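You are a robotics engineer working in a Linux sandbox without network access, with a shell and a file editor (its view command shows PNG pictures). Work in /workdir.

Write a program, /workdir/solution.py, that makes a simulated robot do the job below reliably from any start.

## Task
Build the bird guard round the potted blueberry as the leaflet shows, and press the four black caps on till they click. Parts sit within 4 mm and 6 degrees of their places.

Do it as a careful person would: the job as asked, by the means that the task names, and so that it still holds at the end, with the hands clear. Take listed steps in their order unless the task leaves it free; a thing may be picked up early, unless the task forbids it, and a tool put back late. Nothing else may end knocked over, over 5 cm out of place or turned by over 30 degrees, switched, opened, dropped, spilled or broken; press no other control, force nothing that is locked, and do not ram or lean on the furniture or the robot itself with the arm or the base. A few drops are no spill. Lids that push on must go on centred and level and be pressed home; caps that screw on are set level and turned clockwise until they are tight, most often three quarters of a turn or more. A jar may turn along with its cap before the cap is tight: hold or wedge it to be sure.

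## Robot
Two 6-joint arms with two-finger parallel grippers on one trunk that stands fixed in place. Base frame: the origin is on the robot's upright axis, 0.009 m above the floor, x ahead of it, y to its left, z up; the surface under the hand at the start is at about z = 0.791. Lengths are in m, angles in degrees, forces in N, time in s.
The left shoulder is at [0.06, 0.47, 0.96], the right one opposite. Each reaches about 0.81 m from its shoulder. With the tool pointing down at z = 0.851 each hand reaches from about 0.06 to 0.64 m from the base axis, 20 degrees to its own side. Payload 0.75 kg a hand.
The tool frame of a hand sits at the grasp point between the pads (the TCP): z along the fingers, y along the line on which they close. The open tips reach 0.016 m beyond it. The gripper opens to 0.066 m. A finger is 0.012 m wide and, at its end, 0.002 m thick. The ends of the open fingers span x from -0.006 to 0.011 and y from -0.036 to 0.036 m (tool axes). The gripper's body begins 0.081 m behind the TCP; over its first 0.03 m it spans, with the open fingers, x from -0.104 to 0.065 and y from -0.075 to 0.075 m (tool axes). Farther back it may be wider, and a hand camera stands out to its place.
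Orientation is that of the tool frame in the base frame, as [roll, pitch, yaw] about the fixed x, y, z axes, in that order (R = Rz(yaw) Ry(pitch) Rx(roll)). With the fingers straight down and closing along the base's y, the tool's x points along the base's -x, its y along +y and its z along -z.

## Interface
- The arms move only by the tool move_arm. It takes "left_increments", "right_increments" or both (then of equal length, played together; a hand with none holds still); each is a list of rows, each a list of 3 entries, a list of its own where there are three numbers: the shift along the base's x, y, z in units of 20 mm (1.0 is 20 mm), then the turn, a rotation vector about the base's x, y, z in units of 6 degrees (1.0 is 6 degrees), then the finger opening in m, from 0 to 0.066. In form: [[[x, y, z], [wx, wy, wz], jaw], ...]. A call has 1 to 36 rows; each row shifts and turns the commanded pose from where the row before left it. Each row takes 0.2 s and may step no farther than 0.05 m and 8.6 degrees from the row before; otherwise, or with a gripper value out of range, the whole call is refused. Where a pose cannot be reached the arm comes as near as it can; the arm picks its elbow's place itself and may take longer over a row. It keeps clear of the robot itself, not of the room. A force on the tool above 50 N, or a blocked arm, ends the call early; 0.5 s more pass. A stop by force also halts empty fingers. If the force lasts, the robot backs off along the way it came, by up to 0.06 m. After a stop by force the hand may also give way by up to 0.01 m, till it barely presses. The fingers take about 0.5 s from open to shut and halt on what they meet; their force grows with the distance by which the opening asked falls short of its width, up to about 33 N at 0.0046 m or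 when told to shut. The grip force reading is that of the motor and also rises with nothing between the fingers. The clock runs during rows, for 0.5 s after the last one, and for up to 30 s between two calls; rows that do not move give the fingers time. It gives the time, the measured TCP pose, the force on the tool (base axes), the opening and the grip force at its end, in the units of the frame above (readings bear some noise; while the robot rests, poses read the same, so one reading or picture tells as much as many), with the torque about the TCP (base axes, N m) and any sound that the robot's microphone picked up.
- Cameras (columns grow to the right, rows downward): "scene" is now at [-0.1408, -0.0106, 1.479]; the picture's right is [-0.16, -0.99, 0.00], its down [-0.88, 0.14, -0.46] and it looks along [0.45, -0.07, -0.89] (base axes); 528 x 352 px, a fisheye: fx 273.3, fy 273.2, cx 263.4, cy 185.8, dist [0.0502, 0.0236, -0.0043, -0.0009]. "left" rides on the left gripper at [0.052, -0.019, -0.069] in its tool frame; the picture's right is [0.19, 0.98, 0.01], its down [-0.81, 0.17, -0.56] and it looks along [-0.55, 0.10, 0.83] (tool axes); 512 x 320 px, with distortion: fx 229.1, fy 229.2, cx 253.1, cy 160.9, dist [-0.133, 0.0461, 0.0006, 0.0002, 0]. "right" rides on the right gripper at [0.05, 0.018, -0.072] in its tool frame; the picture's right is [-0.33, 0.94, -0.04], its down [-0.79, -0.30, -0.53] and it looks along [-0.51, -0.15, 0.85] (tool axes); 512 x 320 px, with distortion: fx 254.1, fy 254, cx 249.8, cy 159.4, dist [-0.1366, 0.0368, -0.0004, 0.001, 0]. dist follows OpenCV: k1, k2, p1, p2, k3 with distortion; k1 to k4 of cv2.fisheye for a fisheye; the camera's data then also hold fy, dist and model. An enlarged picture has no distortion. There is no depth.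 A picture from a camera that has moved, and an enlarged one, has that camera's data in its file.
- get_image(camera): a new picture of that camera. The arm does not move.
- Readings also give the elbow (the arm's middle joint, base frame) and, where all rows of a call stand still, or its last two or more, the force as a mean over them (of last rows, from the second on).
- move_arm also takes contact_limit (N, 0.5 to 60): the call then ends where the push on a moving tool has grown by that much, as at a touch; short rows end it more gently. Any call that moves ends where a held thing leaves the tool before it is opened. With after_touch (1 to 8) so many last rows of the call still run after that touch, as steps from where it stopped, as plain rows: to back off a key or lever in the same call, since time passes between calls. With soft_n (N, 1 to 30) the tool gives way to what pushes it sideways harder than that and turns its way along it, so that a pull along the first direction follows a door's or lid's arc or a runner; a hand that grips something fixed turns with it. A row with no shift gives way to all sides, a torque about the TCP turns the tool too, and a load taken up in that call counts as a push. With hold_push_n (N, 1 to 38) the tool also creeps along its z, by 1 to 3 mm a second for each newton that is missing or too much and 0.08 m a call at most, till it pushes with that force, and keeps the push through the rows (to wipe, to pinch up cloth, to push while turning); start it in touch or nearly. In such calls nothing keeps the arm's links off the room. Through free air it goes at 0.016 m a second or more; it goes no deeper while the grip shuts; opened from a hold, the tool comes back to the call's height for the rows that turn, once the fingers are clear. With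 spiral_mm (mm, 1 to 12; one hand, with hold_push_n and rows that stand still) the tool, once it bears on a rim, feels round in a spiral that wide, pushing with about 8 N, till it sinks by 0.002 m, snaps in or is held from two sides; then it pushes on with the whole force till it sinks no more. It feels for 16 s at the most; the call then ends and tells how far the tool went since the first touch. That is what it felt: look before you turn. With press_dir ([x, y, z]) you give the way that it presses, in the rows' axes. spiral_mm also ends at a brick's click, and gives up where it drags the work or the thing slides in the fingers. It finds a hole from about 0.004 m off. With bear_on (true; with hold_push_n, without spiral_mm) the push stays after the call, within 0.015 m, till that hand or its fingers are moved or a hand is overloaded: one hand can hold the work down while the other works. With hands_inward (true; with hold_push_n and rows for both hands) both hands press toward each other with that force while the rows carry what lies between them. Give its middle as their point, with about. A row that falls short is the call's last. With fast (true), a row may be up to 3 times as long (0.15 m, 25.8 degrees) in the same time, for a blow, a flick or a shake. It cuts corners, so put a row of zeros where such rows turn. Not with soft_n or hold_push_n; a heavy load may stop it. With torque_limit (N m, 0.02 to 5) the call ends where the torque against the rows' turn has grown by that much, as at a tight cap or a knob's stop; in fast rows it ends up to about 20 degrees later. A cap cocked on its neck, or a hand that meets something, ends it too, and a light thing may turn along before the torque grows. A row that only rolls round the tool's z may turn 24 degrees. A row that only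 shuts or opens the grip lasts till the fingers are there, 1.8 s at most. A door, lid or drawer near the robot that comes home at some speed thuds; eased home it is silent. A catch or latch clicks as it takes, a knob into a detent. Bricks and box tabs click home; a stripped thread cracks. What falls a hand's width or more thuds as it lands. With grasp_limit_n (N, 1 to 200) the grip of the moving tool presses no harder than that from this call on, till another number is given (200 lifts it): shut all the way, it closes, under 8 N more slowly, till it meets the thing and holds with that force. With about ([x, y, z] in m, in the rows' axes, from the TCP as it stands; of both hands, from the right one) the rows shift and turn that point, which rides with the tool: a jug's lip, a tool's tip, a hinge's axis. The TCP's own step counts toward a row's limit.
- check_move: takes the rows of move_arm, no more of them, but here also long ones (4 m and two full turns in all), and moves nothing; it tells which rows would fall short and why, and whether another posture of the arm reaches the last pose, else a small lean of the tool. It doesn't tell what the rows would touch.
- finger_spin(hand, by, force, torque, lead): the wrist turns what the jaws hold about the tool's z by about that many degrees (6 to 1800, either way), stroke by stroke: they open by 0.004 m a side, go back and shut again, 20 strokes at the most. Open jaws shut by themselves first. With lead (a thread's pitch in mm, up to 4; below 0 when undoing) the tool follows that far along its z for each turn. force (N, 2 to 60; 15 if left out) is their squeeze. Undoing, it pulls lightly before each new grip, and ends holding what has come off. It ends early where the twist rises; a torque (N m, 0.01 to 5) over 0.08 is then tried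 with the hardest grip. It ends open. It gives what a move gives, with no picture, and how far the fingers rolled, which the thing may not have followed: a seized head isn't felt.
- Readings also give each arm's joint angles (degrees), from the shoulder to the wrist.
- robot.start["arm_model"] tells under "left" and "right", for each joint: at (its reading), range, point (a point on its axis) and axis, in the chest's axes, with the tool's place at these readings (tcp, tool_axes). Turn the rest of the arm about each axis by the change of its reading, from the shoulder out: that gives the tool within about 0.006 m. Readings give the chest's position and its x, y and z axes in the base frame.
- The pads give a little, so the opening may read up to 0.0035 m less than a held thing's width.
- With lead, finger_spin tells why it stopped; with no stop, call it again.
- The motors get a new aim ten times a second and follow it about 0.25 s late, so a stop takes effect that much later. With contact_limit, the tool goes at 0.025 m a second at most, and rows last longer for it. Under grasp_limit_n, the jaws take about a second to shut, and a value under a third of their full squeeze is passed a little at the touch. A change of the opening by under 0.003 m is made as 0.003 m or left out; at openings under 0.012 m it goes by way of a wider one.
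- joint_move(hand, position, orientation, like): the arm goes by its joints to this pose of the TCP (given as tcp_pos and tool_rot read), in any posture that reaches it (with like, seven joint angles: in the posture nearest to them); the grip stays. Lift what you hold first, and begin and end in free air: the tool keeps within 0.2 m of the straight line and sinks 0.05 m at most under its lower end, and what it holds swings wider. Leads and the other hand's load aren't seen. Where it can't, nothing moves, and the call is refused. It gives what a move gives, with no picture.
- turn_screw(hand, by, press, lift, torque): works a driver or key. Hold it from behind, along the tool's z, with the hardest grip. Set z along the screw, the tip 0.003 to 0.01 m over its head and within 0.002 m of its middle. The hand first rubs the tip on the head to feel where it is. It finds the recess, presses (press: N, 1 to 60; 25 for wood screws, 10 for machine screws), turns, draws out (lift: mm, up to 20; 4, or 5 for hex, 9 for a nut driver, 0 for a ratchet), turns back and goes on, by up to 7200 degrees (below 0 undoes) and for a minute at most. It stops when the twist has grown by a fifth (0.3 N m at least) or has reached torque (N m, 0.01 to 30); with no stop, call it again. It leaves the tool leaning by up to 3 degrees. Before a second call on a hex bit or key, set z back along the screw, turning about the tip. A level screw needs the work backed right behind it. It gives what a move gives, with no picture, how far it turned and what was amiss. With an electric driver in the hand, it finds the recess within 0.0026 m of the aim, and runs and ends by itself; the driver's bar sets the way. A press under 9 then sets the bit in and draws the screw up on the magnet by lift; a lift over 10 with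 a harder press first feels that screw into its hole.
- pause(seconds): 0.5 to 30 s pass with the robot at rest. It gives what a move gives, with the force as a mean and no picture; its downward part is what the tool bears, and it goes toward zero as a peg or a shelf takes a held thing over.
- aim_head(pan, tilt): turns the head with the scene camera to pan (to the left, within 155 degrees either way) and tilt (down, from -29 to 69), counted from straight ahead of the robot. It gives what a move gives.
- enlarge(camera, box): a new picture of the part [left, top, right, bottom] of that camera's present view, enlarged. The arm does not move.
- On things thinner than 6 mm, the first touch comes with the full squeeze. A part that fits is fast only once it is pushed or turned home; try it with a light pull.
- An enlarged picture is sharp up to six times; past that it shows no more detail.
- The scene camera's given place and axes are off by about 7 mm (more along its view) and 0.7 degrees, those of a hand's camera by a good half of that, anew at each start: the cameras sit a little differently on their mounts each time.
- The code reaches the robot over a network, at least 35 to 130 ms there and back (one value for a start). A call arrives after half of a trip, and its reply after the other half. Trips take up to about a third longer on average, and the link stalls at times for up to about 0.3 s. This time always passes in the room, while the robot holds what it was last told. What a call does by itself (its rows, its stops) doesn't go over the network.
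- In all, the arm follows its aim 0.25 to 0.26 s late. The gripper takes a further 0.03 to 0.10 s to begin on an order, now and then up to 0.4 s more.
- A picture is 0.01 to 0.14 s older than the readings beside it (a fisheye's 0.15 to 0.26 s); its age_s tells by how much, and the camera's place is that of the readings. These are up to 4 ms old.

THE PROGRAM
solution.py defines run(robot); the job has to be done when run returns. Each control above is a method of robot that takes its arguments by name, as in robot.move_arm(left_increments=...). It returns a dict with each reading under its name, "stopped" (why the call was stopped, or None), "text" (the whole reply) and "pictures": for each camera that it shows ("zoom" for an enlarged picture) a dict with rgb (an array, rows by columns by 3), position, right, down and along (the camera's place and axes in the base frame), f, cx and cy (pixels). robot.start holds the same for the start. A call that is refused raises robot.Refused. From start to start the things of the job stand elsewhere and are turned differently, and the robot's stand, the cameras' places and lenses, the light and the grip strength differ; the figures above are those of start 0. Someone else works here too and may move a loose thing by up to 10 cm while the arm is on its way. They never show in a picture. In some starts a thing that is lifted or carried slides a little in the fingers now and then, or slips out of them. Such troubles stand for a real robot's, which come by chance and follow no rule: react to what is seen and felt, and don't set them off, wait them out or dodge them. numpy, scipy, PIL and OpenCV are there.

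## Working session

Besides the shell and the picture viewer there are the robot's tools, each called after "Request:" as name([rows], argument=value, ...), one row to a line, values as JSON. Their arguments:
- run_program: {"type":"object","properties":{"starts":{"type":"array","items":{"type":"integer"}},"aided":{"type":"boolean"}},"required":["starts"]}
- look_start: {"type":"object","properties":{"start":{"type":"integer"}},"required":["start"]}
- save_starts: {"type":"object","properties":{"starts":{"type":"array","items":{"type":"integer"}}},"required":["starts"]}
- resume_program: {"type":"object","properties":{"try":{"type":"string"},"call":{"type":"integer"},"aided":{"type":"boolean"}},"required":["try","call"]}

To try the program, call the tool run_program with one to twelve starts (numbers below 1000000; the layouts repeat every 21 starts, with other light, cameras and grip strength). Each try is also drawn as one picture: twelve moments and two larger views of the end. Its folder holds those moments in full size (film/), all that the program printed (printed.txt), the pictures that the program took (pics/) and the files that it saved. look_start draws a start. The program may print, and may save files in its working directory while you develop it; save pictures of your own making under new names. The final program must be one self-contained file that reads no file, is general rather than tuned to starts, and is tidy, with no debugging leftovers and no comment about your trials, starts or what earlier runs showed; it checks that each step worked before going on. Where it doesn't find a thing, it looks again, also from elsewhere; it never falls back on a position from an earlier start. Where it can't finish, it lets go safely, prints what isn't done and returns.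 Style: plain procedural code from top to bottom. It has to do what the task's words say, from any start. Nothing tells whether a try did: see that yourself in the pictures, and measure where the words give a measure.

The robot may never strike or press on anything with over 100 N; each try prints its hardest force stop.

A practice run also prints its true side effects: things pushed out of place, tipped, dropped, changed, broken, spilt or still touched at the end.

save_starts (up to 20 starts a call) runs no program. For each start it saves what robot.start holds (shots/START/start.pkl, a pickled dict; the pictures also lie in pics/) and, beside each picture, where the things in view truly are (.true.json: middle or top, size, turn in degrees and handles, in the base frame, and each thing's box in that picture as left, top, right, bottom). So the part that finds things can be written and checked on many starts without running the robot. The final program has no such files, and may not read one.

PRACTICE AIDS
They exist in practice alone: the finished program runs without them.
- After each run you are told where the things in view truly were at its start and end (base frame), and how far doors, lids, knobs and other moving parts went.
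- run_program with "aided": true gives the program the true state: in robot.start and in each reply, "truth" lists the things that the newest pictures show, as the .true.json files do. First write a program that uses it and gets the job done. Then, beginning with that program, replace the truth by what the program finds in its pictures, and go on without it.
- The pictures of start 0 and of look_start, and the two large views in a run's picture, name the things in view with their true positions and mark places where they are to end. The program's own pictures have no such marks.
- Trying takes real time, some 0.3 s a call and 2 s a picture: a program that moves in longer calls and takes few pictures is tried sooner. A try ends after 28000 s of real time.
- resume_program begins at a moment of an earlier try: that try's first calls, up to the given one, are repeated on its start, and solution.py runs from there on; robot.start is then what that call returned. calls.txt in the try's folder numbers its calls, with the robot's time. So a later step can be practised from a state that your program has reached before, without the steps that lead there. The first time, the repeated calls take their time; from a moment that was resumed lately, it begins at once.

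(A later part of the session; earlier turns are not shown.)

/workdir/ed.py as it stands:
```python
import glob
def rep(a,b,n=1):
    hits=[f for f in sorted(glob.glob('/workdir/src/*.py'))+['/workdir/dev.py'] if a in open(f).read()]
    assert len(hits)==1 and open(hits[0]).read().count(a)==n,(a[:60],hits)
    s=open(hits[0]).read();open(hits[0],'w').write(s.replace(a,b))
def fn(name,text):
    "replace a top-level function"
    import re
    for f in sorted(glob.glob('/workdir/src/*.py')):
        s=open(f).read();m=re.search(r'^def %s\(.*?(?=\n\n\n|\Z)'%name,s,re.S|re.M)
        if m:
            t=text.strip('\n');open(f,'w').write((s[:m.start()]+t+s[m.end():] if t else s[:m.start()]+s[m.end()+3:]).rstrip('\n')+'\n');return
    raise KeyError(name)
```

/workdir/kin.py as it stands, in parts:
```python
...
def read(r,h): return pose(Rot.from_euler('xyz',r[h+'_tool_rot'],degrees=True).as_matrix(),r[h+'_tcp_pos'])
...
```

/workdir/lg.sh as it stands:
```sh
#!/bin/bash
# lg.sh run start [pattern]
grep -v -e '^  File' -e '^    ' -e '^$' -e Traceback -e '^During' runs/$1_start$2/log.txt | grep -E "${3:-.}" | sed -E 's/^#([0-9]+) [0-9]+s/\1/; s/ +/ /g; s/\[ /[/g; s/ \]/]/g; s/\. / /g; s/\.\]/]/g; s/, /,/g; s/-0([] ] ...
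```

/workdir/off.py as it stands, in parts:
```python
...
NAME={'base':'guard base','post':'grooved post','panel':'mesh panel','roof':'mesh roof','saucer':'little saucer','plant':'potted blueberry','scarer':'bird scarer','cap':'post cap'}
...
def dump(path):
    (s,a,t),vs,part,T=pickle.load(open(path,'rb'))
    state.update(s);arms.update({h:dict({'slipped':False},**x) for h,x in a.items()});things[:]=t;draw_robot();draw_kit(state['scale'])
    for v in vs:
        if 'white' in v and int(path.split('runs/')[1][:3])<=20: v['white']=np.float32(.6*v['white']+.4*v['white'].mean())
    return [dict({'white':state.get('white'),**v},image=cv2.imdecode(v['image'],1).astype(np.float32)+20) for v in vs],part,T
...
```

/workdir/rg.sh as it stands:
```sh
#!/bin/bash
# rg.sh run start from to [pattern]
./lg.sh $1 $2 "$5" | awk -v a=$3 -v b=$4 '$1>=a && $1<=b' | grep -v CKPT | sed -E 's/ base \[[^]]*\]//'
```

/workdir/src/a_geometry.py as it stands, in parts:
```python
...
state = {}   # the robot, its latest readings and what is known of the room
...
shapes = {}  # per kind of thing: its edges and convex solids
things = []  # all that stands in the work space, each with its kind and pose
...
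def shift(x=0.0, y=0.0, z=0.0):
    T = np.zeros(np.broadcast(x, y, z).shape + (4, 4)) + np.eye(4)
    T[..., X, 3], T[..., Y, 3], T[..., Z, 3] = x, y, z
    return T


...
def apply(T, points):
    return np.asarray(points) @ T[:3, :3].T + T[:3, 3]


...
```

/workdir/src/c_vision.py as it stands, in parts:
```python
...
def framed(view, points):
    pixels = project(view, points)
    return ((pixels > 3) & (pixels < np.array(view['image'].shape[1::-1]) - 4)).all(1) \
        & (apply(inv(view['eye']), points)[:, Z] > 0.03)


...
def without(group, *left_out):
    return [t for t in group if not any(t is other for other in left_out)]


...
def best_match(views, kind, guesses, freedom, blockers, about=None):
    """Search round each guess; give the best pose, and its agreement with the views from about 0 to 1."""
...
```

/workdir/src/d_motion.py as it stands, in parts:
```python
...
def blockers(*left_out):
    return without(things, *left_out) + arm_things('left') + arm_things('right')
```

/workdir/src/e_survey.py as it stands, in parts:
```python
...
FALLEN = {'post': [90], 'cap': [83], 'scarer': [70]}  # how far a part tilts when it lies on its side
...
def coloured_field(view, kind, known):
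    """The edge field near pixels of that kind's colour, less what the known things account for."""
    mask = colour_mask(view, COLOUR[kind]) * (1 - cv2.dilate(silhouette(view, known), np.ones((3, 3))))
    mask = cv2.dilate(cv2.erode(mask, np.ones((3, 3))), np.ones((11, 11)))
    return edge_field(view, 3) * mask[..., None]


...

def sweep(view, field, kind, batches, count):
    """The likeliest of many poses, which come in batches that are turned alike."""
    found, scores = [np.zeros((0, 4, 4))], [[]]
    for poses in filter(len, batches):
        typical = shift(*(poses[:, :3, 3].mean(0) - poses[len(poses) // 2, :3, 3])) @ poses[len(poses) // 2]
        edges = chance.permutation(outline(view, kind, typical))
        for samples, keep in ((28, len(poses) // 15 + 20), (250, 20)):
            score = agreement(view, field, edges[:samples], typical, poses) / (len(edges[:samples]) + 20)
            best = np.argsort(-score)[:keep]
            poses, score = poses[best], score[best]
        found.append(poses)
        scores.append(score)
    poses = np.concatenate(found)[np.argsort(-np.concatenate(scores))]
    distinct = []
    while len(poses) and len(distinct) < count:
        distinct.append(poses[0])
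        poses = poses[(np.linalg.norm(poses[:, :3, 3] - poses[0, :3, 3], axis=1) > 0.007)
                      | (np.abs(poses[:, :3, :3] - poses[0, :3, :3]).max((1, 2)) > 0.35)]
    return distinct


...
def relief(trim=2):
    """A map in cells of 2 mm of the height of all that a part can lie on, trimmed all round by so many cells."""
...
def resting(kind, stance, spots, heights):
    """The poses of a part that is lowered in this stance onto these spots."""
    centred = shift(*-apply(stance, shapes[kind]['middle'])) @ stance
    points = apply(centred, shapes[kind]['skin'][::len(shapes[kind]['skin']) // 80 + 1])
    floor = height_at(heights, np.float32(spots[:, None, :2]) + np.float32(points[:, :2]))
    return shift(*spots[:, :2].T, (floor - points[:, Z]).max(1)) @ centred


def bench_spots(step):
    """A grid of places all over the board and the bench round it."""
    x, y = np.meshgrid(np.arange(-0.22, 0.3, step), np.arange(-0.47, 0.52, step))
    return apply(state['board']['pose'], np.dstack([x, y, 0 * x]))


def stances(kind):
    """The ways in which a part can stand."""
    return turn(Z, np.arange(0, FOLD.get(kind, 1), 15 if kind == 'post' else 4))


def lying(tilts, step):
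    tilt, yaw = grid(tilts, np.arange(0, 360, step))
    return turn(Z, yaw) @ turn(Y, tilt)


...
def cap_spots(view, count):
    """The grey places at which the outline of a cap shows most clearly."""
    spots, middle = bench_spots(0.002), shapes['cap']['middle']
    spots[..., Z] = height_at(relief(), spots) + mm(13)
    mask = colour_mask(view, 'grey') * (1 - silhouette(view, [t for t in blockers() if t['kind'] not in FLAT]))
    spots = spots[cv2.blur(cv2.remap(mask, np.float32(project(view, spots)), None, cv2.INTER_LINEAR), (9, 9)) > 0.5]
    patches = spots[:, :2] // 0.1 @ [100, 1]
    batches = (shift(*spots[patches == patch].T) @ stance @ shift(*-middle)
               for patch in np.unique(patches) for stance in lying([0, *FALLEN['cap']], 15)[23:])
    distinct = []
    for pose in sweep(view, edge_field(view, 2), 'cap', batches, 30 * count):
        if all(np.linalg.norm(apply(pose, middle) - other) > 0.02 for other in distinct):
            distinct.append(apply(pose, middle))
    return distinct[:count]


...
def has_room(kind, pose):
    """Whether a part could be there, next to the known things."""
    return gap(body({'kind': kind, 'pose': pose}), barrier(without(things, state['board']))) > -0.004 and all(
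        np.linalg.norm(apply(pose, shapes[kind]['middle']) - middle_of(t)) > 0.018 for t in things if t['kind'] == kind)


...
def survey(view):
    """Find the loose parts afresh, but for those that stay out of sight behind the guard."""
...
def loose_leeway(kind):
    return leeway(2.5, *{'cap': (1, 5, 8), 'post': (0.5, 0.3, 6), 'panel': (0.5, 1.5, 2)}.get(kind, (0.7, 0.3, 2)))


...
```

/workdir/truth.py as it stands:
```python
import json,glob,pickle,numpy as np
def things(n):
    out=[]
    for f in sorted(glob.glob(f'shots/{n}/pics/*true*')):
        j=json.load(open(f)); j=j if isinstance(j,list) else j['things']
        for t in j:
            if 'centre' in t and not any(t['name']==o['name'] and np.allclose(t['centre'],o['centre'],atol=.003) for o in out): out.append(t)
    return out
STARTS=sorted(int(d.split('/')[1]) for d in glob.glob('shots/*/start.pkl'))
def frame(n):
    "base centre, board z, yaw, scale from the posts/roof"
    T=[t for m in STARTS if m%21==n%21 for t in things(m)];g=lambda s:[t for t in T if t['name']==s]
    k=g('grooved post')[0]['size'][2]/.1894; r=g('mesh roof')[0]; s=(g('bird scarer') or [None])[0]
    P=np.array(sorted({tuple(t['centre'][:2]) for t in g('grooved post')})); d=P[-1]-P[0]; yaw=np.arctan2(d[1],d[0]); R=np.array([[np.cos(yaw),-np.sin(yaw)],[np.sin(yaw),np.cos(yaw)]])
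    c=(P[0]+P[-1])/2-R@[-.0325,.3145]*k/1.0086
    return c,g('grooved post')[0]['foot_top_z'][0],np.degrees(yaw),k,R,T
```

View /workdir/v/a.jpg

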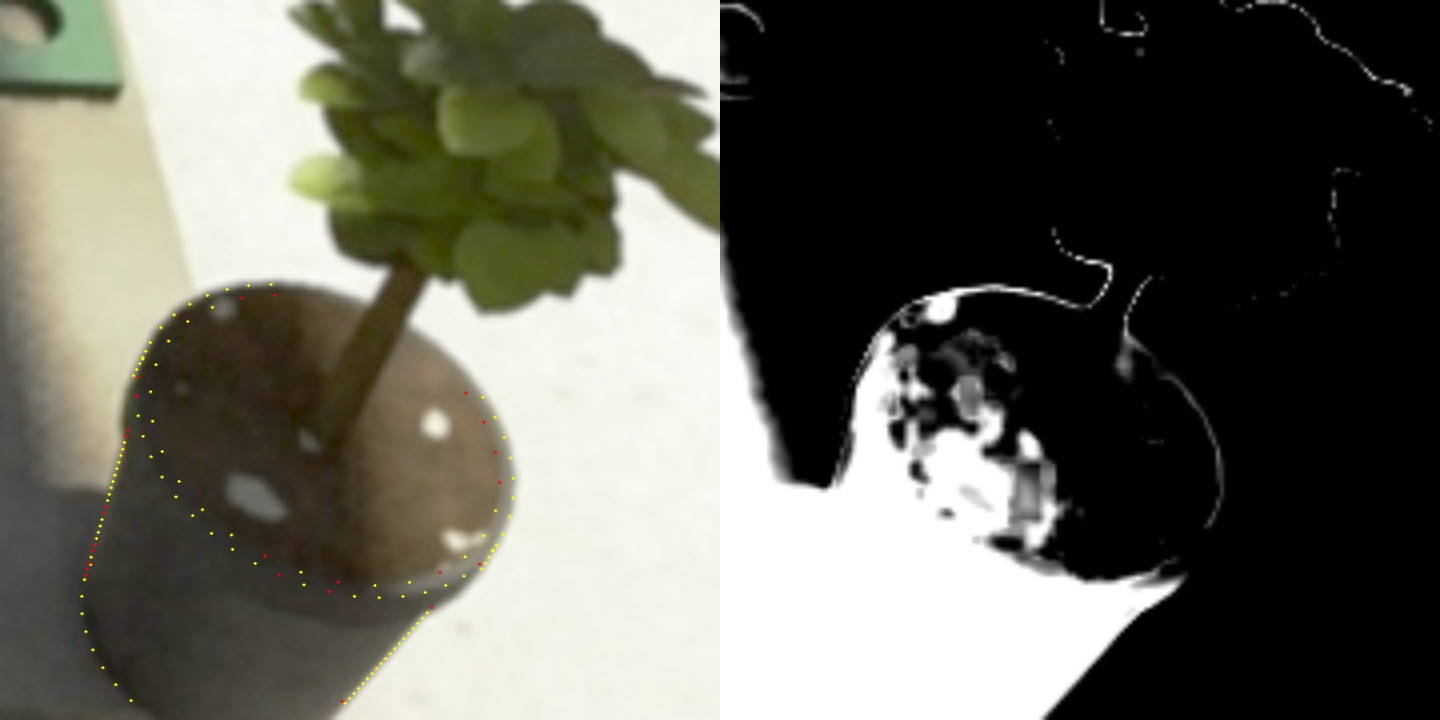

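```bash
cd /workdir && cat t31.py; ls runs/02[0-4]*/o/*survey.pkl | wc -l; sed -n 51,66p src/c_vision.py; sed -n 134,226p src/c_vision.py
```

```text
"survey regression"
exec(open('off.py').read())
for f in sorted(glob.glob(sys.argv[1])):
    (v,),_,T=dump(f);old=[t for t in things if not t.get('fitted') and t['kind']!='board'];things[:]=without(things,*old);t0=time.time();survey(v)
    new=[t for t in things if not t.get('fitted') and t['kind']!='board']
    print(f[9:-11],*['%s%d%s'%(t['kind'][:2],100*t['score'],'' if any(o['kind']==t['kind'] and np.linalg.norm(middle_of(o)-middle_of(t))<.006 for o in old) else '*') for t in new],len(old),len(new),'%.0fs'%(time.time()-t0),flush=True)
180
def overview():
    """One sharp view of the whole work space, blended from enlarged pictures."""
    lens = state['lens']['scene']
    whole = {'camera': 'scene', 'eye': camera_pose('scene'), 'f': 1200, 'centre': np.array([770, 470])}
    total = np.full((940, 1540, 4), 1e-6, np.float32) * np.float32([200, 200, 200, 1])
    for offset in zip(*grid((-102, 0, 102), (-54, 48))):
        tile = enlarged('scene', np.add([lens['cx'], lens['cy']], offset), 58, 1)
        weight = np.outer(*[np.bartlett(n) for n in tile['image'].shape[:2]]).astype(np.float32)
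        total += cv2.warpPerspective(np.dstack([tile['image'] * weight[..., None], weight]),
                                     projection(whole)[:, :3] @ inv(projection(tile)[:, :3]), total.shape[1::-1])
    whole['image'] = total[..., :3] / total[..., 3:]
    bench = np.percentile(whole['image'][300:800:4, ::4], 80, axis=(0, 1))
    whole['white'] = np.float32(0.6 * bench + 0.4 * bench.mean())  # some of the bench's tint is its own
    return whole


def contour(profile, eye):
    """Edge samples along the outline of a round surface, as seen from the eye."""
    r, z = profile.T
    cosines = (r[:-1] + np.diff(r) / np.diff(z) * (eye[Z] - z[:-1])) / (np.hypot(eye[X], eye[Y]) + 1e-9)
    edges = []
    for side in (-1, 1):
        angles = np.arctan2(eye[Y], eye[X]) + side * np.arccos(np.clip(cosines, -1, 1))
        for i, a in enumerate(angles):
            if abs(cosines[i]) < 1:
                edges.append(line(*arc(0, z[i:i + 2], r[i:i + 2], np.array([a, a]))[:, :3], 0.0018))
            n = round(abs(a - angles[i - 1]) * r[i] / 0.0018) if i else 0
            if n:
                edges.append(arc(0, z[i], r[i], np.linspace(angles[i - 1], a, 2 * n + 1)[1::2]))
    return edges


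def outline(view, kind, pose, blockers=()):
    """The visible edge samples of a thing: their points and directions in its own frame."""
    eye, target = view['eye'][:3, 3], {'kind': kind, 'pose': pose}
    edges = np.vstack([shapes[kind]['edges']]
                      + [e for profile in shapes[kind]['profiles'] for e in contour(profile, apply(inv(pose), eye))])
    return edges[~hidden(eye, apply(pose, edges[:, :3]), [target, *blockers], target)]


def draw_edges(view, pose, edges):
    """Where edge samples fall in a view, their normals there, and which of them lie inside it."""
    points = apply(pose, edges[:, :3])
    pixels = project(view, points)
    normals = unit(project(view, apply(pose, edges[:, :3] + 1e-4 * edges[:, 3:])) - pixels)[:, ::-1] * [1, -1]
    return pixels, normals, framed(view, points)


# ---------------------------------------------------------------- matching shapes to pictures

def edge_field(view, blur):
    """Per pixel, the edges' direction nearby as a doubled angle; of length 1 where it is clear."""
    if 'edges' not in view:
        image = np.log(view['image'])
        gx, gy = cv2.Scharr(image, -1, 1, 0) / 32, cv2.Scharr(image, -1, 0, 1) / 32
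        mean = np.full(3, 1 / 3, np.float32)
        field = np.dstack([(gx * gx - gy * gy) @ mean, 2 * (gx * gy) @ mean, (gx * gx + gy * gy) @ mean])
        floor = max(0.012 ** 2, 6 * np.percentile(field[::3, ::3, 2], 35))
        view['edges'] = field / (field[..., 2:] + np.float32(3 * floor))
    if blur not in view:
        field = cv2.GaussianBlur(view['edges'], (0, 0), blur)
        view[blur] = field[..., :2] / (field[..., 2:] * 0.8 + 0.2)
    return view[blur]


def agreement(view, field, edges, pose, poses):
    """Summed over the edge samples, how well they lie on the field's edges, for poses turned about like pose."""
    _, n, _ = draw_edges(view, pose, edges)
    doubled = np.float32([n[:, X] ** 2 - n[:, Y] ** 2, 2 * n[:, X] * n[:, Y]]).T.ravel()
    points = np.float32(np.c_[edges[:, :3], np.ones(len(edges))].T)
    sums = []
    for part in np.array_split(poses, len(poses) // 2000 + 1):
        P = (np.float32(projection(view) @ part).reshape(-1, 4) @ points).reshape(len(part), 3, -1)
        depth = np.maximum(P[:, Z], 1e-3)
        found = cv2.remap(field, P[:, X] / depth, P[:, Y] / depth, cv2.INTER_LINEAR)
        sums.append(found.reshape(len(part), -1) @ doubled)
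    return np.concatenate(sums)


def rate(views, kind, poses, blur, blockers):
    """The mean agreement for each of several poses near the first one."""
    total, count = np.zeros(len(poses)), 0
    for view in views:
        edges = outline(view, kind, poses[0], blockers)
        edges = edges[draw_edges(view, poses[0], edges)[2]]
        if len(edges):
            total += agreement(view, edge_field(view, blur), edges, poses[0], poses)
            count += len(edges)
    return total / max(count, 25)


def scatter(poses, freedom, about, count):
    """The poses, followed by random ones near them; each row of freedom is a typical step about that point."""
    steps = chance.normal(size=(count, len(freedom))) @ freedom
    moves = shift(*(about + steps[:, :3]).T)
    moves[:, :3, :3] = Rotation.from_rotvec(steps[:, 3:]).as_matrix()
    return np.concatenate([poses, moves @ shift(*-about) @ poses[np.arange(count) % len(poses)]])


def home_in(views, kind, pose, freedom, blockers, about):
    """The pose that agrees best with the views, by a random search from coarse to fine."""
    poses = pose[None]
    for size, blur, count, keep in ((1, 3, 1500, 40), (0.3, 2, 1000, 25), (0.12, 1, 700, 8), (0.04, 1, 300, 1)):
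        poses = scatter(poses, size * freedom, about, count)
        poses = poses[np.argsort(-rate(views, kind, poses, blur, blockers))[:keep]]
    return poses[0]


def nearest_edges(view, pixels, normals, reach):
```

```bash
cd /workdir && python3 - <<'EOF'
from ed import *
rep('''def sweep(view, field, kind, batches, count):
    """The likeliest of many poses, which come in batches that are turned alike."""
    found, scores = [np.zeros((0, 4, 4))], [[]]
    for poses in filter(len, batches):
''','''def patches(batches, size):
    """Split each batch of poses into groups that lie close enough together to be seen alike."""
    for poses in filter(len, batches):
        keys = (poses[:, :2, 3] - poses[:, :2, 3].min(0)) // size @ [100, 1]
        yield from (poses[keys == key] for key in np.unique(keys))


def sweep(view, field, kind, batches, count):
    """The likeliest of many poses, which come in batches that are turned alike."""
    found, scores = [np.zeros((0, 4, 4))], [[]]
    for poses in patches(batches, 0.1 if kind in ('saucer', 'plant', 'cap') else 0.4):
''')
rep('''    patches = spots[:, :2] // 0.1 @ [100, 1]
    batches = (shift(*spots[patches == patch].T) @ stance @ shift(*-middle)
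               for patch in np.unique(patches) for stance in lying([0, *FALLEN['cap']], 15)[23:])
''','''    batches = (shift(*spots.T) @ stance @ shift(*-middle) for stance in lying([0, *FALLEN['cap']], 15)[23:])
''')
EOF
cat > t61.py <<'EOF'
"how clearly the sweep finds plant, saucer and roof"
exec(open('off.py').read())
fs=[sorted(glob.glob(d+'/o/*survey.pkl'))[:1] for d in sorted(glob.glob('runs/02[0-4]_start*'))]
fs=[f[0] for f in fs if f][int(sys.argv[1])::2]
for f in fs:
    (v,),_,T=dump(f);things[:]=[t for t in things if t['kind'] in('base','board')];out=[]
    spots,heights=bench_spots(0.004).reshape(-1,3),relief();spots=spots[framed(v,spots)]
    for kind in('saucer','plant','roof'):
        t0=time.time()
        c=[t['centre'] for t in T if t['name']==NAME[kind]]
        if not c: out.append(kind+' none');continue
        field=coloured_field(v,kind,without(things,state['board']))
        g=sweep(v,field,kind,(resting(kind,s,spots,heights) for s in stances(kind)),5)
        R=[best_match([v],kind,[x],loose_leeway(kind),blockers()) for x in g if has_room(kind,x)]
        ok=[np.linalg.norm((apply(p,shapes[kind]['middle'])-c[0])[:2])<.025 for p,s in R]
        good=max([s for (p,s),o in zip(R,ok) if o]+[0]);bad=max([s for (p,s),o in zip(R,ok) if not o]+[0])
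        if R: things.append({'kind':kind,'pose':max(R,key=lambda r:r[1])[0]})
        out.append('%s %s %.2f/%.2f %.1fs'%(kind[:2],''.join('01'[int(o)] for o in ok),good,bad,time.time()-t0))
    print(f[5:-18],' | '.join(out),flush=True)
EOF
(python3 t61.py 0 > /tmp/a0 2>&1 & python3 t61.py 1 > /tmp/a1 2>&1; wait); cat /tmp/a0 /tmp/a1
```

```text
020_start0 sa 11111 0.91/0.00 0.6s | pl 11100 0.81/0.41 0.5s | ro 11111 0.70/0.00 7.0s
020_start13 sa 11110 0.87/0.28 0.6s | pl 11000 0.84/0.41 0.6s | ro 11111 0.69/0.00 6.2s
020_start18 sa 11111 0.89/0.00 0.5s | pl 11100 0.85/0.32 0.3s | ro 11111 0.68/0.00 5.0s
020_start31 sa 11111 0.83/0.00 0.8s | pl 11000 0.78/0.36 0.3s | ro 11111 0.71/0.00 3.8s
020_start6 sa 11111 0.86/0.00 0.6s | pl 11100 0.81/0.33 0.5s | ro 11111 0.68/0.00 5.7s
021_start22 sa 11111 0.87/0.00 0.6s | pl 11000 0.73/0.38 0.4s | ro 11111 0.75/0.00 6.7s
021_start30 sa 11111 0.88/0.00 0.6s | pl 11100 0.82/0.38 0.4s | ro 11111 0.67/0.00 6.4s
021_start34 sa 11111 0.88/0.00 0.6s | pl 11000 0.86/0.41 0.4s | ro 11111 0.71/0.00 5.8s
021_start37 sa 11111 0.80/0.00 0.6s | pl 11000 0.78/0.30 0.4s | ro 11111 0.64/0.00 5.1s
021_start41 sa 11111 0.85/0.00 0.5s | pl 11000 0.82/0.39 0.5s | ro 11111 0.65/0.00 6.1s
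021_start49 sa 11111 0.91/0.00 0.6s | pl 11000 0.83/0.41 0.5s | ro 11111 0.71/0.00 5.3s
023_start21 sa 11111 0.87/0.00 0.4s | pl 11100 0.82/0.33 0.6s | ro 11111 0.65/0.00 5.5s
023_start46 sa 11111 0.92/0.00 0.6s | pl 11100 0.84/0.39 0.5s | ro 11111 0.73/0.00 5.7s
024_start43 sa 11111 0.91/0.00 0.7s | pl 11100 0.81/0.37 0.5s | ro 11110 0.72/0.33 4.2s
024_start54 sa 11111 0.88/0.00 0.5s | pl 11000 0.76/0.32 0.5s | ro 11111 0.69/0.00 5.3s
024_start56 sa 11111 0.93/0.00 0.5s | pl 10001 0.77/0.37 0.5s | ro 11111 0.70/0.00 4.6s
024_start61 sa 11111 0.81/0.00 0.9s | pl 10100 0.79/0.31 0.6s | ro 11111 0.67/0.00 3.7s
024_start70 sa 11111 0.88/0.00 0.5s | pl 10000 0.72/0.39 0.5s | ro 11111 0.76/0.00 5.1s
020_start1 sa 11111 0.93/0.00 0.6s | pl 10100 0.77/0.42 0.5s | ro 11111 0.75/0.00 6.1s
020_start14 sa 11111 0.86/0.00 0.9s | pl 11001 0.84/0.37 0.5s | ro 11111 0.72/0.00 6.6s
020_start2 sa 11111 0.82/0.00 0.7s | pl 10010 0.76/0.41 0.6s | ro 11111 0.65/0.00 4.9s
020_start4 sa 11111 0.85/0.00 0.4s | pl 11100 0.83/0.25 0.4s | ro 11111 0.66/0.00 5.2s
020_start7 sa 11111 0.85/0.00 0.6s | pl 10000 0.79/0.38 0.5s | ro 11111 0.66/0.00 5.6s
021_start24 sa 11111 0.90/0.00 0.7s | pl 11100 0.80/0.34 0.6s | ro 11111 0.70/0.00 5.8s
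021_start32 sa 11111 0.82/0.00 0.6s | pl 11100 0.79/0.31 0.5s | ro 11111 0.69/0.00 6.5s
021_start35 sa 11111 0.86/0.00 0.6s | pl 11000 0.82/0.38 0.6s | ro 11111 0.68/0.00 5.1s
021_start40 sa 11111 0.90/0.00 0.5s | pl 11000 0.72/0.41 0.5s | ro 11111 0.64/0.00 5.2s
021_start46 sa 11111 0.92/0.00 0.5s | pl 11100 0.85/0.39 0.5s | ro 11111 0.72/0.00 6.0s
022_start22 sa 00000 0.00/0.20 0.4s | pl 00000 0.00/0.36 0.5s | ro 00000 0.00/0.26 5.6s
023_start41 sa 11111 0.85/0.00 0.5s | pl 11100 0.80/0.36 0.5s | ro 11111 0.68/0.00 5.3s
024_start42 sa 11111 0.88/0.00 0.6s | pl 11100 0.80/0.34 0.4s | ro 11111 0.70/0.00 6.1s
024_start44 sa 11111 0.87/0.00 0.5s | pl 10010 0.69/0.43 0.4s | ro 11111 0.67/0.00 7.0s
024_start55 sa 11110 0.90/0.29 0.7s | pl 11000 0.78/0.32 0.6s | ro 11111 0.70/0.00 5.8s
024_start57 sa 11111 0.84/0.00 0.6s | pl 11000 0.82/0.42 0.5s | ro 11111 0.67/0.00 5.6s
024_start67 sa 11111 0.90/0.00 0.8s | pl 11000 0.79/0.39 0.5s | ro 11111 0.63/0.00 5.1s
```

```bash
cd /workdir && W=230 ./rg.sh 024 70 90 200 | head -30; cat runs/024_start70/printed.txt | head -20; sed -n 126,162p src/d_motion.py; sed -n 145,156p src/b_shapes.py
```

```text
90 match saucer sr 0.59 [1.3 -0.5 0.2 -0.8 1.3 0] err [2.4 0.6 -0.5] lean 1.5/1
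90 plan right seat 0.4 grip [1.3 -34.9 23.1] t15 [[51,45,64,-1,56,87]]
96 match saucer slr 0.75 [0.3 0.5 -0.7 0.1 -1.1 0] 
96 to seat [-0.3 0.3 -18.4 0.1 1.1 0] err [2.7 -0.3 -1.1] lean 1.1/1
104 match saucer slr 0.74 [-0.1 0 0.4 0.1 0.1 0] 
104 to seat [0.2 0.8 -0.7 0.1 -0.2 0] err [3.4 -0.7 -1.8] lean 0.2/0
110 match saucer slr 0.74 [-0.7 -0.9 -0.7 -0.1 0 0] 
110 to seat [0.4 0.9 0.9 0.2 0 0] err [3 -0.9 -1.4] lean 0.2/0
118 survey ro76 po87 po76 po76 po71 pa89 pa86 pa78 pa79 sc77 ca85 ca72
126 search left plant []
128 search left plant []
130 search left plant []
132 search left plant []
134 search right plant []
135 search right plant []
136 !! None ["left hand out of reach,approached as far as the arm can: row 21 (row 21: the arm would meet the robot's body; short by 0.006 m and 2.0 degrees)"]
137 search left plant []
138 !! stopped in row 18 (right hand): the force on the tool passed its limit at 57 N (the readings are from after the stop); the commanded pose is now the measured one []
139 search right plant []
140 search left plant []
142 search left plant []
144 search left plant []
146 search right plant []
148 search left plant []
148 SETBACK no loose plant is to be found ['advance','candidates']
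156 survey ro76 po87 po76 po76 po70 pa89 pa85 pa76 pa80 sc77 ca85 ca73
162 survey ro77 po87 po77 po76 po70 pa89 pa85 pa78 pa80 sc78 ca85 ca73
170 search left plant []
172 search left plant []
174 search left plant []
Setback: no loose plant is to be found.
Setback: no loose plant is to be found.
Setback: no loose plant is to be found.
Setback: no loose plant is to be found.
Setback: no loose plant is to be found.
Setback: no loose plant is to be found.
Setback: no loose plant is to be found.
Setback: no loose plant is to be found.
FAILED RuntimeError('too many')
def gripper_things(hand, tool, opening):
    finger = shift(y=opening / 2)
    return [{'kind': kind, 'pose': pose, 'hand': hand} for kind, pose in
            (('finger', tool @ finger), ('finger', tool @ np.diag([1, -1, 1, 1]) @ finger), (hand, tool))]


def arm_things(hand, q=None, opening=None):
    _, fore, _, tool = links(hand, arms[hand]['q'] if q is None else q)
    return gripper_things(hand, tool, arms[hand]['width'] if opening is None else opening) \
        + [{'kind': 'forearm', 'pose': fore, 'hand': hand}]


def cloud(group):
    return np.vstack([body(t) for t in group])


def barrier(group):
    return (np.array([middle_of(t) for t in group], np.float32),
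            np.array([shapes[t['kind']]['radius'] for t in group]), [walls([t]) for t in group])


def surroundings(*left_out):
    return without(things, *left_out) + state['room']


def gap(points, obstacles, enough=0.03):
    """The least distance from the points to a barrier, or enough if it is more."""
    middles, radii, solids = obstacles
    points = np.float32(points)
    near = (points ** 2).sum(1)[:, None] - 2 * points @ middles.T + (middles ** 2).sum(1) < (radii + enough) ** 2
    for i in np.flatnonzero(near.any(0)):
        planes, first = solids[i]
        distances = points[near[:, i]] @ planes[:, :3].T + planes[:, 3]
        enough = min(enough, np.maximum.reduceat(distances, first, axis=1).min())
    return enough


def draw_robot():
    shapes['finger'] = shape(0.001, [np.vstack([block((-3, 11), (0, 2.5), [16]), block((-27, 30), (0, 28), [-50]),
                                                block((-22, 22), (0, 30), [-62])])], step=8)
    shapes['forearm'] = shape(0.001, [block((0, 315), (-30, 30), (-26, 26))], step=26)
    for hand in SIDE:
        cube = apply(arms[hand]['mount'], block((-9, 9), (-9, 9), (-22, -4)) / 1000) * 1000
        shapes[hand] = shape(0.001, [block((-20, 20), (-75, 75), (-104, -64)), cube,
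                                     block((-108, -60), (-22, 22), (-135, -88)),
                                     block((-62, -20), (-18, 18), (-133, -86)),
                                     block((-28, 28), (-32, 32), (-215, -104))], step=16)
    shapes['stand'] = shape(0.001, [block((-300, 190), (-600, 600), (500, 850)),
                                    block((-300, -40), (-100, 100), (850, 1600))], step=300)
```

```bash
cd /workdir && sed -n 1,95p src/d_motion.py; sed -n 163,230p src/d_motion.py
```

```text
# ---------------------------------------------------------------- driving the arms

OPEN = 0.066
REST = np.array([0, -42, 92, 0, 100, 0.0])
SAG = np.array([0, 0.18, 0.12, 0.7, 0.4, 0])  # degrees that a joint hangs below its command per N m
GIVE = np.array([0, 0.21, 0.22, 0.7, 0.5, 0])  # and that its command must lead it per N m of a push


def friction(hand, q):
    """By how many degrees each joint stops short of its command."""
    return np.array([0.08, 0.15 + 0.1 * abs(gravity_torques(hand, q)[1]), 0.3, 0.15, 0.15, 0.02])


def reading_error(hand, q):
    """True joint angles less their readings."""
    return arms[hand]['offsets'] + arms[hand]['flex'] * gravity_torques(hand, q)


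def read_pose(reply, hand):
    T = shift(*reply[hand + '_tcp_pos'])
    T[:3, :3] = Rotation.from_euler('xyz', reply[hand + '_tool_rot'], degrees=True).as_matrix()
    return T


def as_read(hand):
    """Turns a pose of the truly mounted arm into one as the robot reckons it."""
    return shift(*shoulder(hand)) @ inv(arms[hand]['shoulder'])


def take_readings(reply):
    state['reply'] = reply
    for hand, arm in arms.items():
        arm['read'] = inverse(hand, inv(as_read(hand)) @ read_pose(reply, hand))
        arm['q'] = arm['read'] + reading_error(hand, arm['read'])
        arm['width'] = reply[hand + '_gripper_width']
        arm['slipped'] |= f'({hand} hand): the held thing left' in str(reply.get('stopped'))
        if arm['held']:
            arm['held']['pose'] = tool_pose(hand) @ inv(arm['grip'])


def tool_pose(hand):
    return forward(hand, arms[hand]['q'])


def resting_command(hand):
    """The joint command that would hold the arm where it is, were there no friction."""
    q = arms[hand]['read']
    return q - SAG * gravity_torques(hand, q)


def send(hand, commands, **options):
    """Move through these joint commands, a row for each."""
    arm, rows = arms[hand], []
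    poses = as_read(hand) @ forward(hand, [arm['command'], *commands])
    for A, B in zip(poses, poses[1:]):
        step = between(A, B)
        n = int(max(np.linalg.norm(step[:3]) / 0.049, np.degrees(np.linalg.norm(step[3:])) / 8.5)) + 1
        rows += [[(step[:3] / n / 0.02).tolist(), (np.degrees(step[3:]) / n / 6).tolist(), float(arm['jaw'])]] * n
    arm['command'] = commands[-1]
    for i in range(0, len(rows), 36):
        reply = state['robot'].move_arm(**{hand + '_increments': rows[i:i + 36]}, **options)
        take_readings(reply)
        state['clicks'] += any(sound in str(reply.get('heard')) for sound in ('click', 'snap'))
        if reply['stopped'] or 'out of reach' in reply['text']:
            arm['command'] = arm['read'] if reply['stopped'] else resting_command(hand)
            raise Setback(f"the {hand} arm was stopped ({reply['stopped'] or 'out of reach'})")


def drive(hand, path, free=True):
    """Follow true joint angles, allowing for sag and friction. In free air, learn from where the arm ends up."""
    arm, commands = arms[hand], []
    last = arm['q'] if free else arm['aim']
    lead = np.clip(arm['command'] - resting_command(hand), -friction(hand, last), friction(hand, last)) \
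        if free else arm['lead']
    for q in path:
        moving = np.abs(q - last) > 0.06
        lead = np.where(moving, friction(hand, q) * np.sign(q - last), lead)
        last = np.where(moving, q, last)
        read = q - reading_error(hand, q)
        commands.append(read - SAG * gravity_torques(hand, read) + lead)
    arm['aim'], arm['lead'] = path[-1], lead
    send(hand, commands)
    if free:
        arm['command'] = arm['command'] + 0.5 * np.clip(arm['q'] - path[-1], -1.5, 1.5)


def straight(hand, poses, step):
    """Joint angles along straight lines from the first tool pose through the others."""
    way = []
    for A, B in zip(poses, poses[1:]):
        d = between(A, B)
        n = int(max(np.linalg.norm(d[:3]), 0.15 * np.linalg.norm(d[3:])) / step) + 1
        way += [nudge(A, d * (i + 1) / n) for i in range(n)]
    path = inverse(hand, np.array(way))
    if path[:, 2].min() < 17 or path[:, 4].min() < 6 or np.abs(np.diff([arms[hand]['q'], *path], axis=0)).max() > 60:
def stride(hand, a, b):
    """Roughly how far the hand travels between two postures."""
    poses = forward(hand, np.linspace(a, b, 5))
    marks = poses[:, :3] @ np.array([[0, 0, 0, 1], [0.25, 0, 0, 1], [0, 0.25, 0, 1], [0, 0, -0.25, 1]]).T
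    return np.linalg.norm(np.diff(marks, axis=0), axis=1).sum(0).max() + 1e-6


def levelled(hand, q):
    """The posture, changed so that a held plant stays upright."""
    arm = arms[hand]
    if not arm['held'] or arm['held']['kind'] != 'plant':
        return q
    tool = forward(hand, q)
    up = (tool @ inv(arm['grip']))[:3, Z]
    return inverse(hand, nudge(tool, [0, 0, 0, *unit(np.cross(up, [0, 0, 1])) * np.arccos(min(up[Z], 1))]))


def branch(hand, q, toward, boldness):
    """A random posture near this one, but higher."""
    if chance.random() < 0.4:
        return inverse(hand, shift(*chance.uniform(0, 0.2 * boldness) * chance.normal([0, 0, 1], 0.4)) @ forward(hand, q))
    q = q + chance.uniform(0, boldness, 6) * (toward - q)
    up = chance.uniform(0, 50 * boldness)
    bend = up * chance.uniform(-0.2, 1.5)
    return q + [0, -up, bend, 0, (up - bend) * np.cos(np.radians(q[3])), 0]


def route(hand, goal):
    """Postures that lead to the goal clear of everything, or None."""
    arm = arms[hand]
    held, start = arm['held'], arm['q']
    obstacles = barrier(surroundings(held) + arm_things(OTHER[hand]))

    def room(q):
        level = levelled(hand, q)
        moving = arm_things(hand, level, max(arm['width'], arm['jaw']))
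        if held:
            moving.append({'kind': held['kind'], 'pose': moving[2]['pose'] @ inv(arm['grip'])})
        return gap(cloud(moving), obstacles) if np.abs(level - q).max() < 8 or strain(level) < 0.9 else -1

    ends = [(forward(hand, q)[:3, 3], room(q) - 0.002) for q in (start, goal)]

    def clear(a, b):
        for q in chance.permutation(np.linspace(a, b, int(stride(hand, a, b) / 0.015) + 2)):
            tcp = forward(hand, q)[:3, 3]
            if room(q) < min(margin, *(free + 6 * margin * np.linalg.norm(tcp - end) for end, free in ends)):
                return False
        return True

    trees = [[start]], [[goal]]
    for attempt in range(1200 * (ends[1][1] > -0.004)):
        margin = 0.02 - 0.012 * attempt / 1200
        own, others = trees[attempt % 2], trees[1 - attempt % 2]
        way = own[int(len(own) * chance.random() ** 2)]
        if attempt:
            way = way + [branch(hand, way[-1], others[0][0], min(1, 0.2 + attempt / 200))]
            if strain(way[-1]) > 5 or not clear(*way[-2:]):
                continue
            own.append(way)
        onward = min(others, key=lambda other: np.abs((other[-1] - way[-1]) * [1, 3, 2, 1, 1, 0.5]).sum())
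        if clear(way[-1], onward[-1]):
            way = (way + onward[::-1])[::1 - 2 * (attempt % 2)]
            for i in [*range(1, len(way) - 1)] * 3:
                tighter = (way[i - 1] + 2 * way[i] + way[i + 1]) / 4
                if clear(way[i - 1], tighter) and clear(tighter, way[i + 1]):
                    way[i] = tighter
            return way
    return None
```

```bash
cd /workdir && W=170 ./rg.sh 024 67 60 100 | head -20;  W=170 ./rg.sh 024 67 265 470 | grep -v CKPT | head -100
```

```text
60 calibration n 22 k 1.0120 rms*10 [3 2 2.9 0.6 0.7 0.6] [530.7 30.4 815.5] [0.1 0 0 -1.6 0 7] [-0.2 -0.6 0 2 -2.2 0.9]
66 survey sa91 pl81 ro63 po85 po83 po76 po75 pa78 pa73 pa78 pa78 sc74
71 match panel slr 0.67 [-2.5 -1.2 -6.8 -1.7 3.5 -1.2] err [-1.3 2.9 -6.9] lean 1.8/1
71 match panel slr 0.64 [4.1 0.9 -3.2 -1.2 1.6 -1] err [1 4.7 -2.7] lean 2.3/2
71 match panel slr 0.50 [0.7 2.8 -0.8 1.3 0 1.9] err [-3.9 3.8 0] lean 1.5/2
71 match panel slr 0.73 [3.6 -0.6 -3.8 -1.2 0.6 -1.3] err [0.3 5.1 -2.9] lean 2.2/2
75 match base sl 0.78 [-0.9 -0.3 -0.1 -0.2 -0.2 0.2] 
78 took left base True width 35.7 32.8 [0.5 0.2 -0.6 -0.1 0 0.2]
83 plan left seat 0.7 grip [3 -35.3 24.3] t15 [[60,57,42,0,67,-90],[44,42,69,-1,54,-88]]
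86 match saucer sl 0.80 [0.1 0.2 -0.5 0 0 0] err [4.2 3.8 0.1] lean 0.1/0
89 took left saucer True width 3.1 14.0 [-0.2 3.6 0.3 0.6 -0.2 -0.3]
91 match saucer l 0.76 [0.2 -0.6 0.5 0 -0.2 0] err [4.1 5.8 0.7] lean 0.1/1
91 plan left seat 0.3 grip [2.6 -32.3 24.2] t15 [[46,43,68,-4,55,-76]]
97 match saucer slr 0.73 [1.3 -1.1 -1.3 -0.5 -0.8 0] 
97 to seat [-3.1 2.6 -19.8 0.7 1.4 0] err [2.5 4.5 -0.6] lean 1.6/2
266 took left post True width 22.4 33.1 [-0.3 2.2 -0.3 0.5 -0.1 0]
269 match post sl 0.71 [6.9 7.2 -12.6 4.9 -2.8 0.3] err [1.4 4 -15.2] lean 5.4/7
269 plan left seat 0.4 grip [-2.6 1.1 113.7] t50 [[61,23,98,-60,54,105]]
274 match post lr 0.59 [-5.2 -2.1 13.6 -2.1 1.7 -0.4] 
274 to seat [4.4 3.1 -52.5 5.1 2.3 0.6] err [1.6 4.1 -0.2] lean 5.6/4
278 match post lr 0.58 [1 -0.6 0.7 -0.7 0 -0.2] 
278 to seat [-2.5 3.3 -37.4 4.2 4.6 0.3] err [2.3 3.8 0.5] lean 6.2/5
284 match post lr 0.66 [1.8 -0.2 -1.4 0.2 -0.9 0] 
284 to seat [-0.2 1.6 -13.5 -0.4 0.8 -0.1] err [2.6 3.8 -0.8] lean 0.9/1
290 match post lr 0.70 [0 0 0.2 0 0 -0.2] 
290 to seat [-0.1 0.6 0 -0.1 0 0.3] err [3 3.4 -0.3] lean 0.1/0
290 plan left seat 2.4 grip [0 -40.1 140.8] t65 [[3,33,83,68,73,-111],[22,36,65,67,59,-87]]
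294 match panel slr 0.62 [12.2 1.6 0.7 0.6 -4.7 0.8] err [3.5 4.7 0.5] lean 4.4/4
294 took left panel False width 17.0 0.0 
294 plan left seat 2.4 grip [0 -40.1 140.8] t65 [[3,31,86,70,70,-116],[22,36,65,67,59,-87]]
298 match panel slr 0.65 [0.3 -0.1 0.1 0 -0.1 -0.1] err [3.7 4.6 0.5] lean 4.5/4
308 SETBACK the left hand missed the panel ['advance','carry_on','take']
316 survey ro69 pa76 pa77 pa82 sc74 ca79 ca65
316 plan left seat 2.4 grip [0 -40.1 140.8] t65 [[2,45,63,67,80,-103],[22,36,65,67,59,-87]]
319 match panel sl 0.61 [12.4 2.1 0.3 0.3 -5 0.5] err [4.1 6.6 1] lean 3.9/4
319 took left panel False width 17.0 0.0 
319 plan left seat 2.4 grip [0 -40.1 140.8] t65 [[2,43,67,68,76,-109],[22,36,65,67,59,-87]]
322 match panel sl 0.64 [2.7 0.3 -0.4 0.1 -0.8 0.1] err [5.8 6.8 0.5] lean 4.7/4
326 took left panel True width 3.1 33.3 [0.8 2 -0.1 -0.2 -1 0.1]
329 match panel sl 0.68 [-2.6 -4.1 -3 -1.4 0.7 0.5] err [1.9 6.5 -2.7] lean 5.2/5
329 plan left seat 6.0 grip [-0.7 -38.8 144.5] t64 [[22,37,62,64,60,-84]]
335 match panel slr 0.75 [-0.1 3.7 -1.3 0.3 0.1 0.4] 
335 to seat [-2.6 -2.3 -173.2 -0.4 0.3 -0.1] err [3.2 9.7 -3.2] lean 0.5/2
346 match panel slr 0.73 [0.4 -0.9 1 0 0 -0.2] 
346 to seat [0.3 0.5 -132.9 -0.3 0 0] err [3.2 9.3 -1.4] lean 0.3/1
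352 match panel sr 0.60 [0.3 0 1.8 0 -0.1 -0.1] 
352 to seat [0.6 0.4 -2.4 0.1 0.3 0.3] err [0.4 5.2 2] lean 0.3/0
352 plan left hand over 3.0 grip [0 -19.4 142.2] t35 [[14,22,86,37,66,-88],[42,4,92,29,62,-57]]
355 match panel sl 0.71 [4.5 0.3 -8.5 -1.2 2.2 -0.8] err [4.1 5.1 -7.9] lean 2.6/4
355 took left panel False width 16.7 0.2 
355 plan left hand over 3.0 grip [0 -19.4 142.2] t35 [[13,26,82,38,69,-89],[42,4,92,29,62,-57]]
358 match panel sl 0.78 [10.2 1.6 0.3 0.4 -4.3 0.2] err [9 6.1 -7.6] lean 2.1/4
358 took left panel False width 16.7 0.0 
358 plan left hand over 3.0 grip [0 -19.4 142.2] t35 [[13,24,86,38,65,-91],[42,4,92,29,62,-57]]
361 match panel sl 0.74 [-12.3 -1.9 0.1 -0.5 4.9 -0.1] err [2.8 4.8 -7.6] lean 3.2/4
361 took left panel False width 16.7 0.0 
361 plan left hand over 3.0 grip [0 -19.4 142.2] t35 [[13,26,82,38,70,-88],[42,4,92,29,62,-57]]
364 match panel sl 0.78 [10.5 1.7 0.1 0.4 -4.3 0] err [8 6 -7.4] lean 1.5/4
364 took left panel False width 16.7 0.0 
364 plan left hand over 3.0 grip [0 -19.4 142.2] t35 [[13,24,85,38,65,-91],[42,4,92,29,62,-57]]
367 match panel sl 0.75 [-1.9 0.2 -0.2 0.2 0.8 0.4] err [7.1 5.9 -7.6] lean 0.7/4
370 took left panel True width 3.1 33.5 [0.3 0.4 -1.3 -0.1 -0.6 0.7]
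373 match panel sl 0.67 [-0.9 -0.9 -0.6 -0.5 0.2 0.9] err [2.3 5.8 -7.8] lean 1.5/0
373 plan left hand over 3.1 grip [-0.4 -18.8 141.7] t34 [[42,5,92,28,63,-56]]
378 match panel slr 0.64 [-0.2 4.6 5.1 2.5 0 -0.3] err [3.5 4.7 0.6] lean 2.4/3
382 took right panel True width 2.7 33.3 [0.3 -0.2 -0.9 0 0.3 0.1]
384 plan right seat 1.7 grip [0.3 -22.1 139.9] t65 [[59,29,78,-71,48,90]]
390 match panel slr 0.72 [-0.3 0.9 -1.6 0.5 -0.5 0.2] 
390 to seat [0.9 -1 -173.2 -0.2 0.6 -0.1] err [3.4 6 -0.1] lean 0.6/1
398 match panel slr 0.77 [0.5 -0.5 -0.8 -0.3 -0.1 0.1] 
398 to seat [0.3 2 -130.2 0.5 -0.1 -0.1] err [3.8 5.9 -1.2] lean 0.5/0
404 match panel sl 0.70 [-0.1 -0.2 0.7 0 0.1 0] 
404 to seat [0.3 0.7 0.3 0.1 0 -0.2] err [1.6 4.2 -0.6] lean 0.1/0
404 plan left seat 0.6 grip [0 -2.1 141.9] t45 [[14,14,106,55,58,-107],[52,25,80,-46,59,79]]
407 match panel sl 0.80 [3 1.5 -0.5 0.7 -1.3 0.9] err [3 4.5 -8] lean 4.5/3
411 took left panel True width 2.7 32.9 [0.1 0 -0.6 0.2 -0.2 0.3]
414 match panel sl 0.67 [2.1 -2.9 -2.5 -1.8 -0.9 0.5] err [3.8 5 -10.4] lean 5.9/5
414 plan left seat 0.9 grip [-0.1 -0.6 144.1] t43 [[52,25,79,-43,58,77]]
420 match panel slr 0.71 [0.2 1.6 6.4 -0.3 1.1 -0.7] 
420 to seat [1.5 -3.4 -180 0 -1.2 0.9] err [2.4 6.8 -3.3] lean 1.2/1
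428 match panel slr 0.73 [1.3 -1.8 3.2 -0.2 -0.1 0.7] 
428 to seat [-0.1 2.3 -177.5 0.2 0.2 -0.7] err [2.2 4.3 -0.9] lean 0.3/1
439 match panel slr 0.73 [1.9 -1.1 0.6 -0.5 -0.2 -0.2] 
439 to seat [1.2 1.5 -129.8 0.4 -0.1 0.2] err [2.5 4.3 -0.6] lean 0.4/0
445 match panel lr 0.73 [-0.2 -0.1 0.7 0 0 -0.1] 
445 to seat [0.5 0.5 0.1 -0.2 -0.1 0] err [2.3 3.5 -0.4] lean 0.2/0
453 survey ro69 pa66 sc73 ca86 ca63
453 plan left seat 0.3 grip [0 -2.1 141.9] t45 [[8,29,82,51,70,-102],[40,22,85,42,46,-65]]
456 match panel sl 0.74 [11.9 4.7 -4.4 1.2 -2.6 1.8] err [-0.7 3.6 -4] lean 4.9/4
456 took left panel False width 16.7 0.1 
456 plan left seat 0.3 grip [0 -2.1 141.9] t45 [[8,28,83,50,66,-103],[40,22,85,42,46,-65]]
459 match panel sl 0.80 [7 2.8 1.1 0.9 -3 1.1] err [2.6 5.1 -3.4] lean 7.8/4
464 took left panel True width 3.1 33.3 [-1.6 -0.3 -1.4 0.3 -0.5 1.1]
467 match panel sl 0.74 [0.2 1.2 -1.8 -0.7 0.3 1] err [2 6.1 -5.1] lean 8.3/8
467 plan left seat 0.3 grip [-0.8 0.1 142.2] t45 [[40,23,84,42,46,-65]]
```

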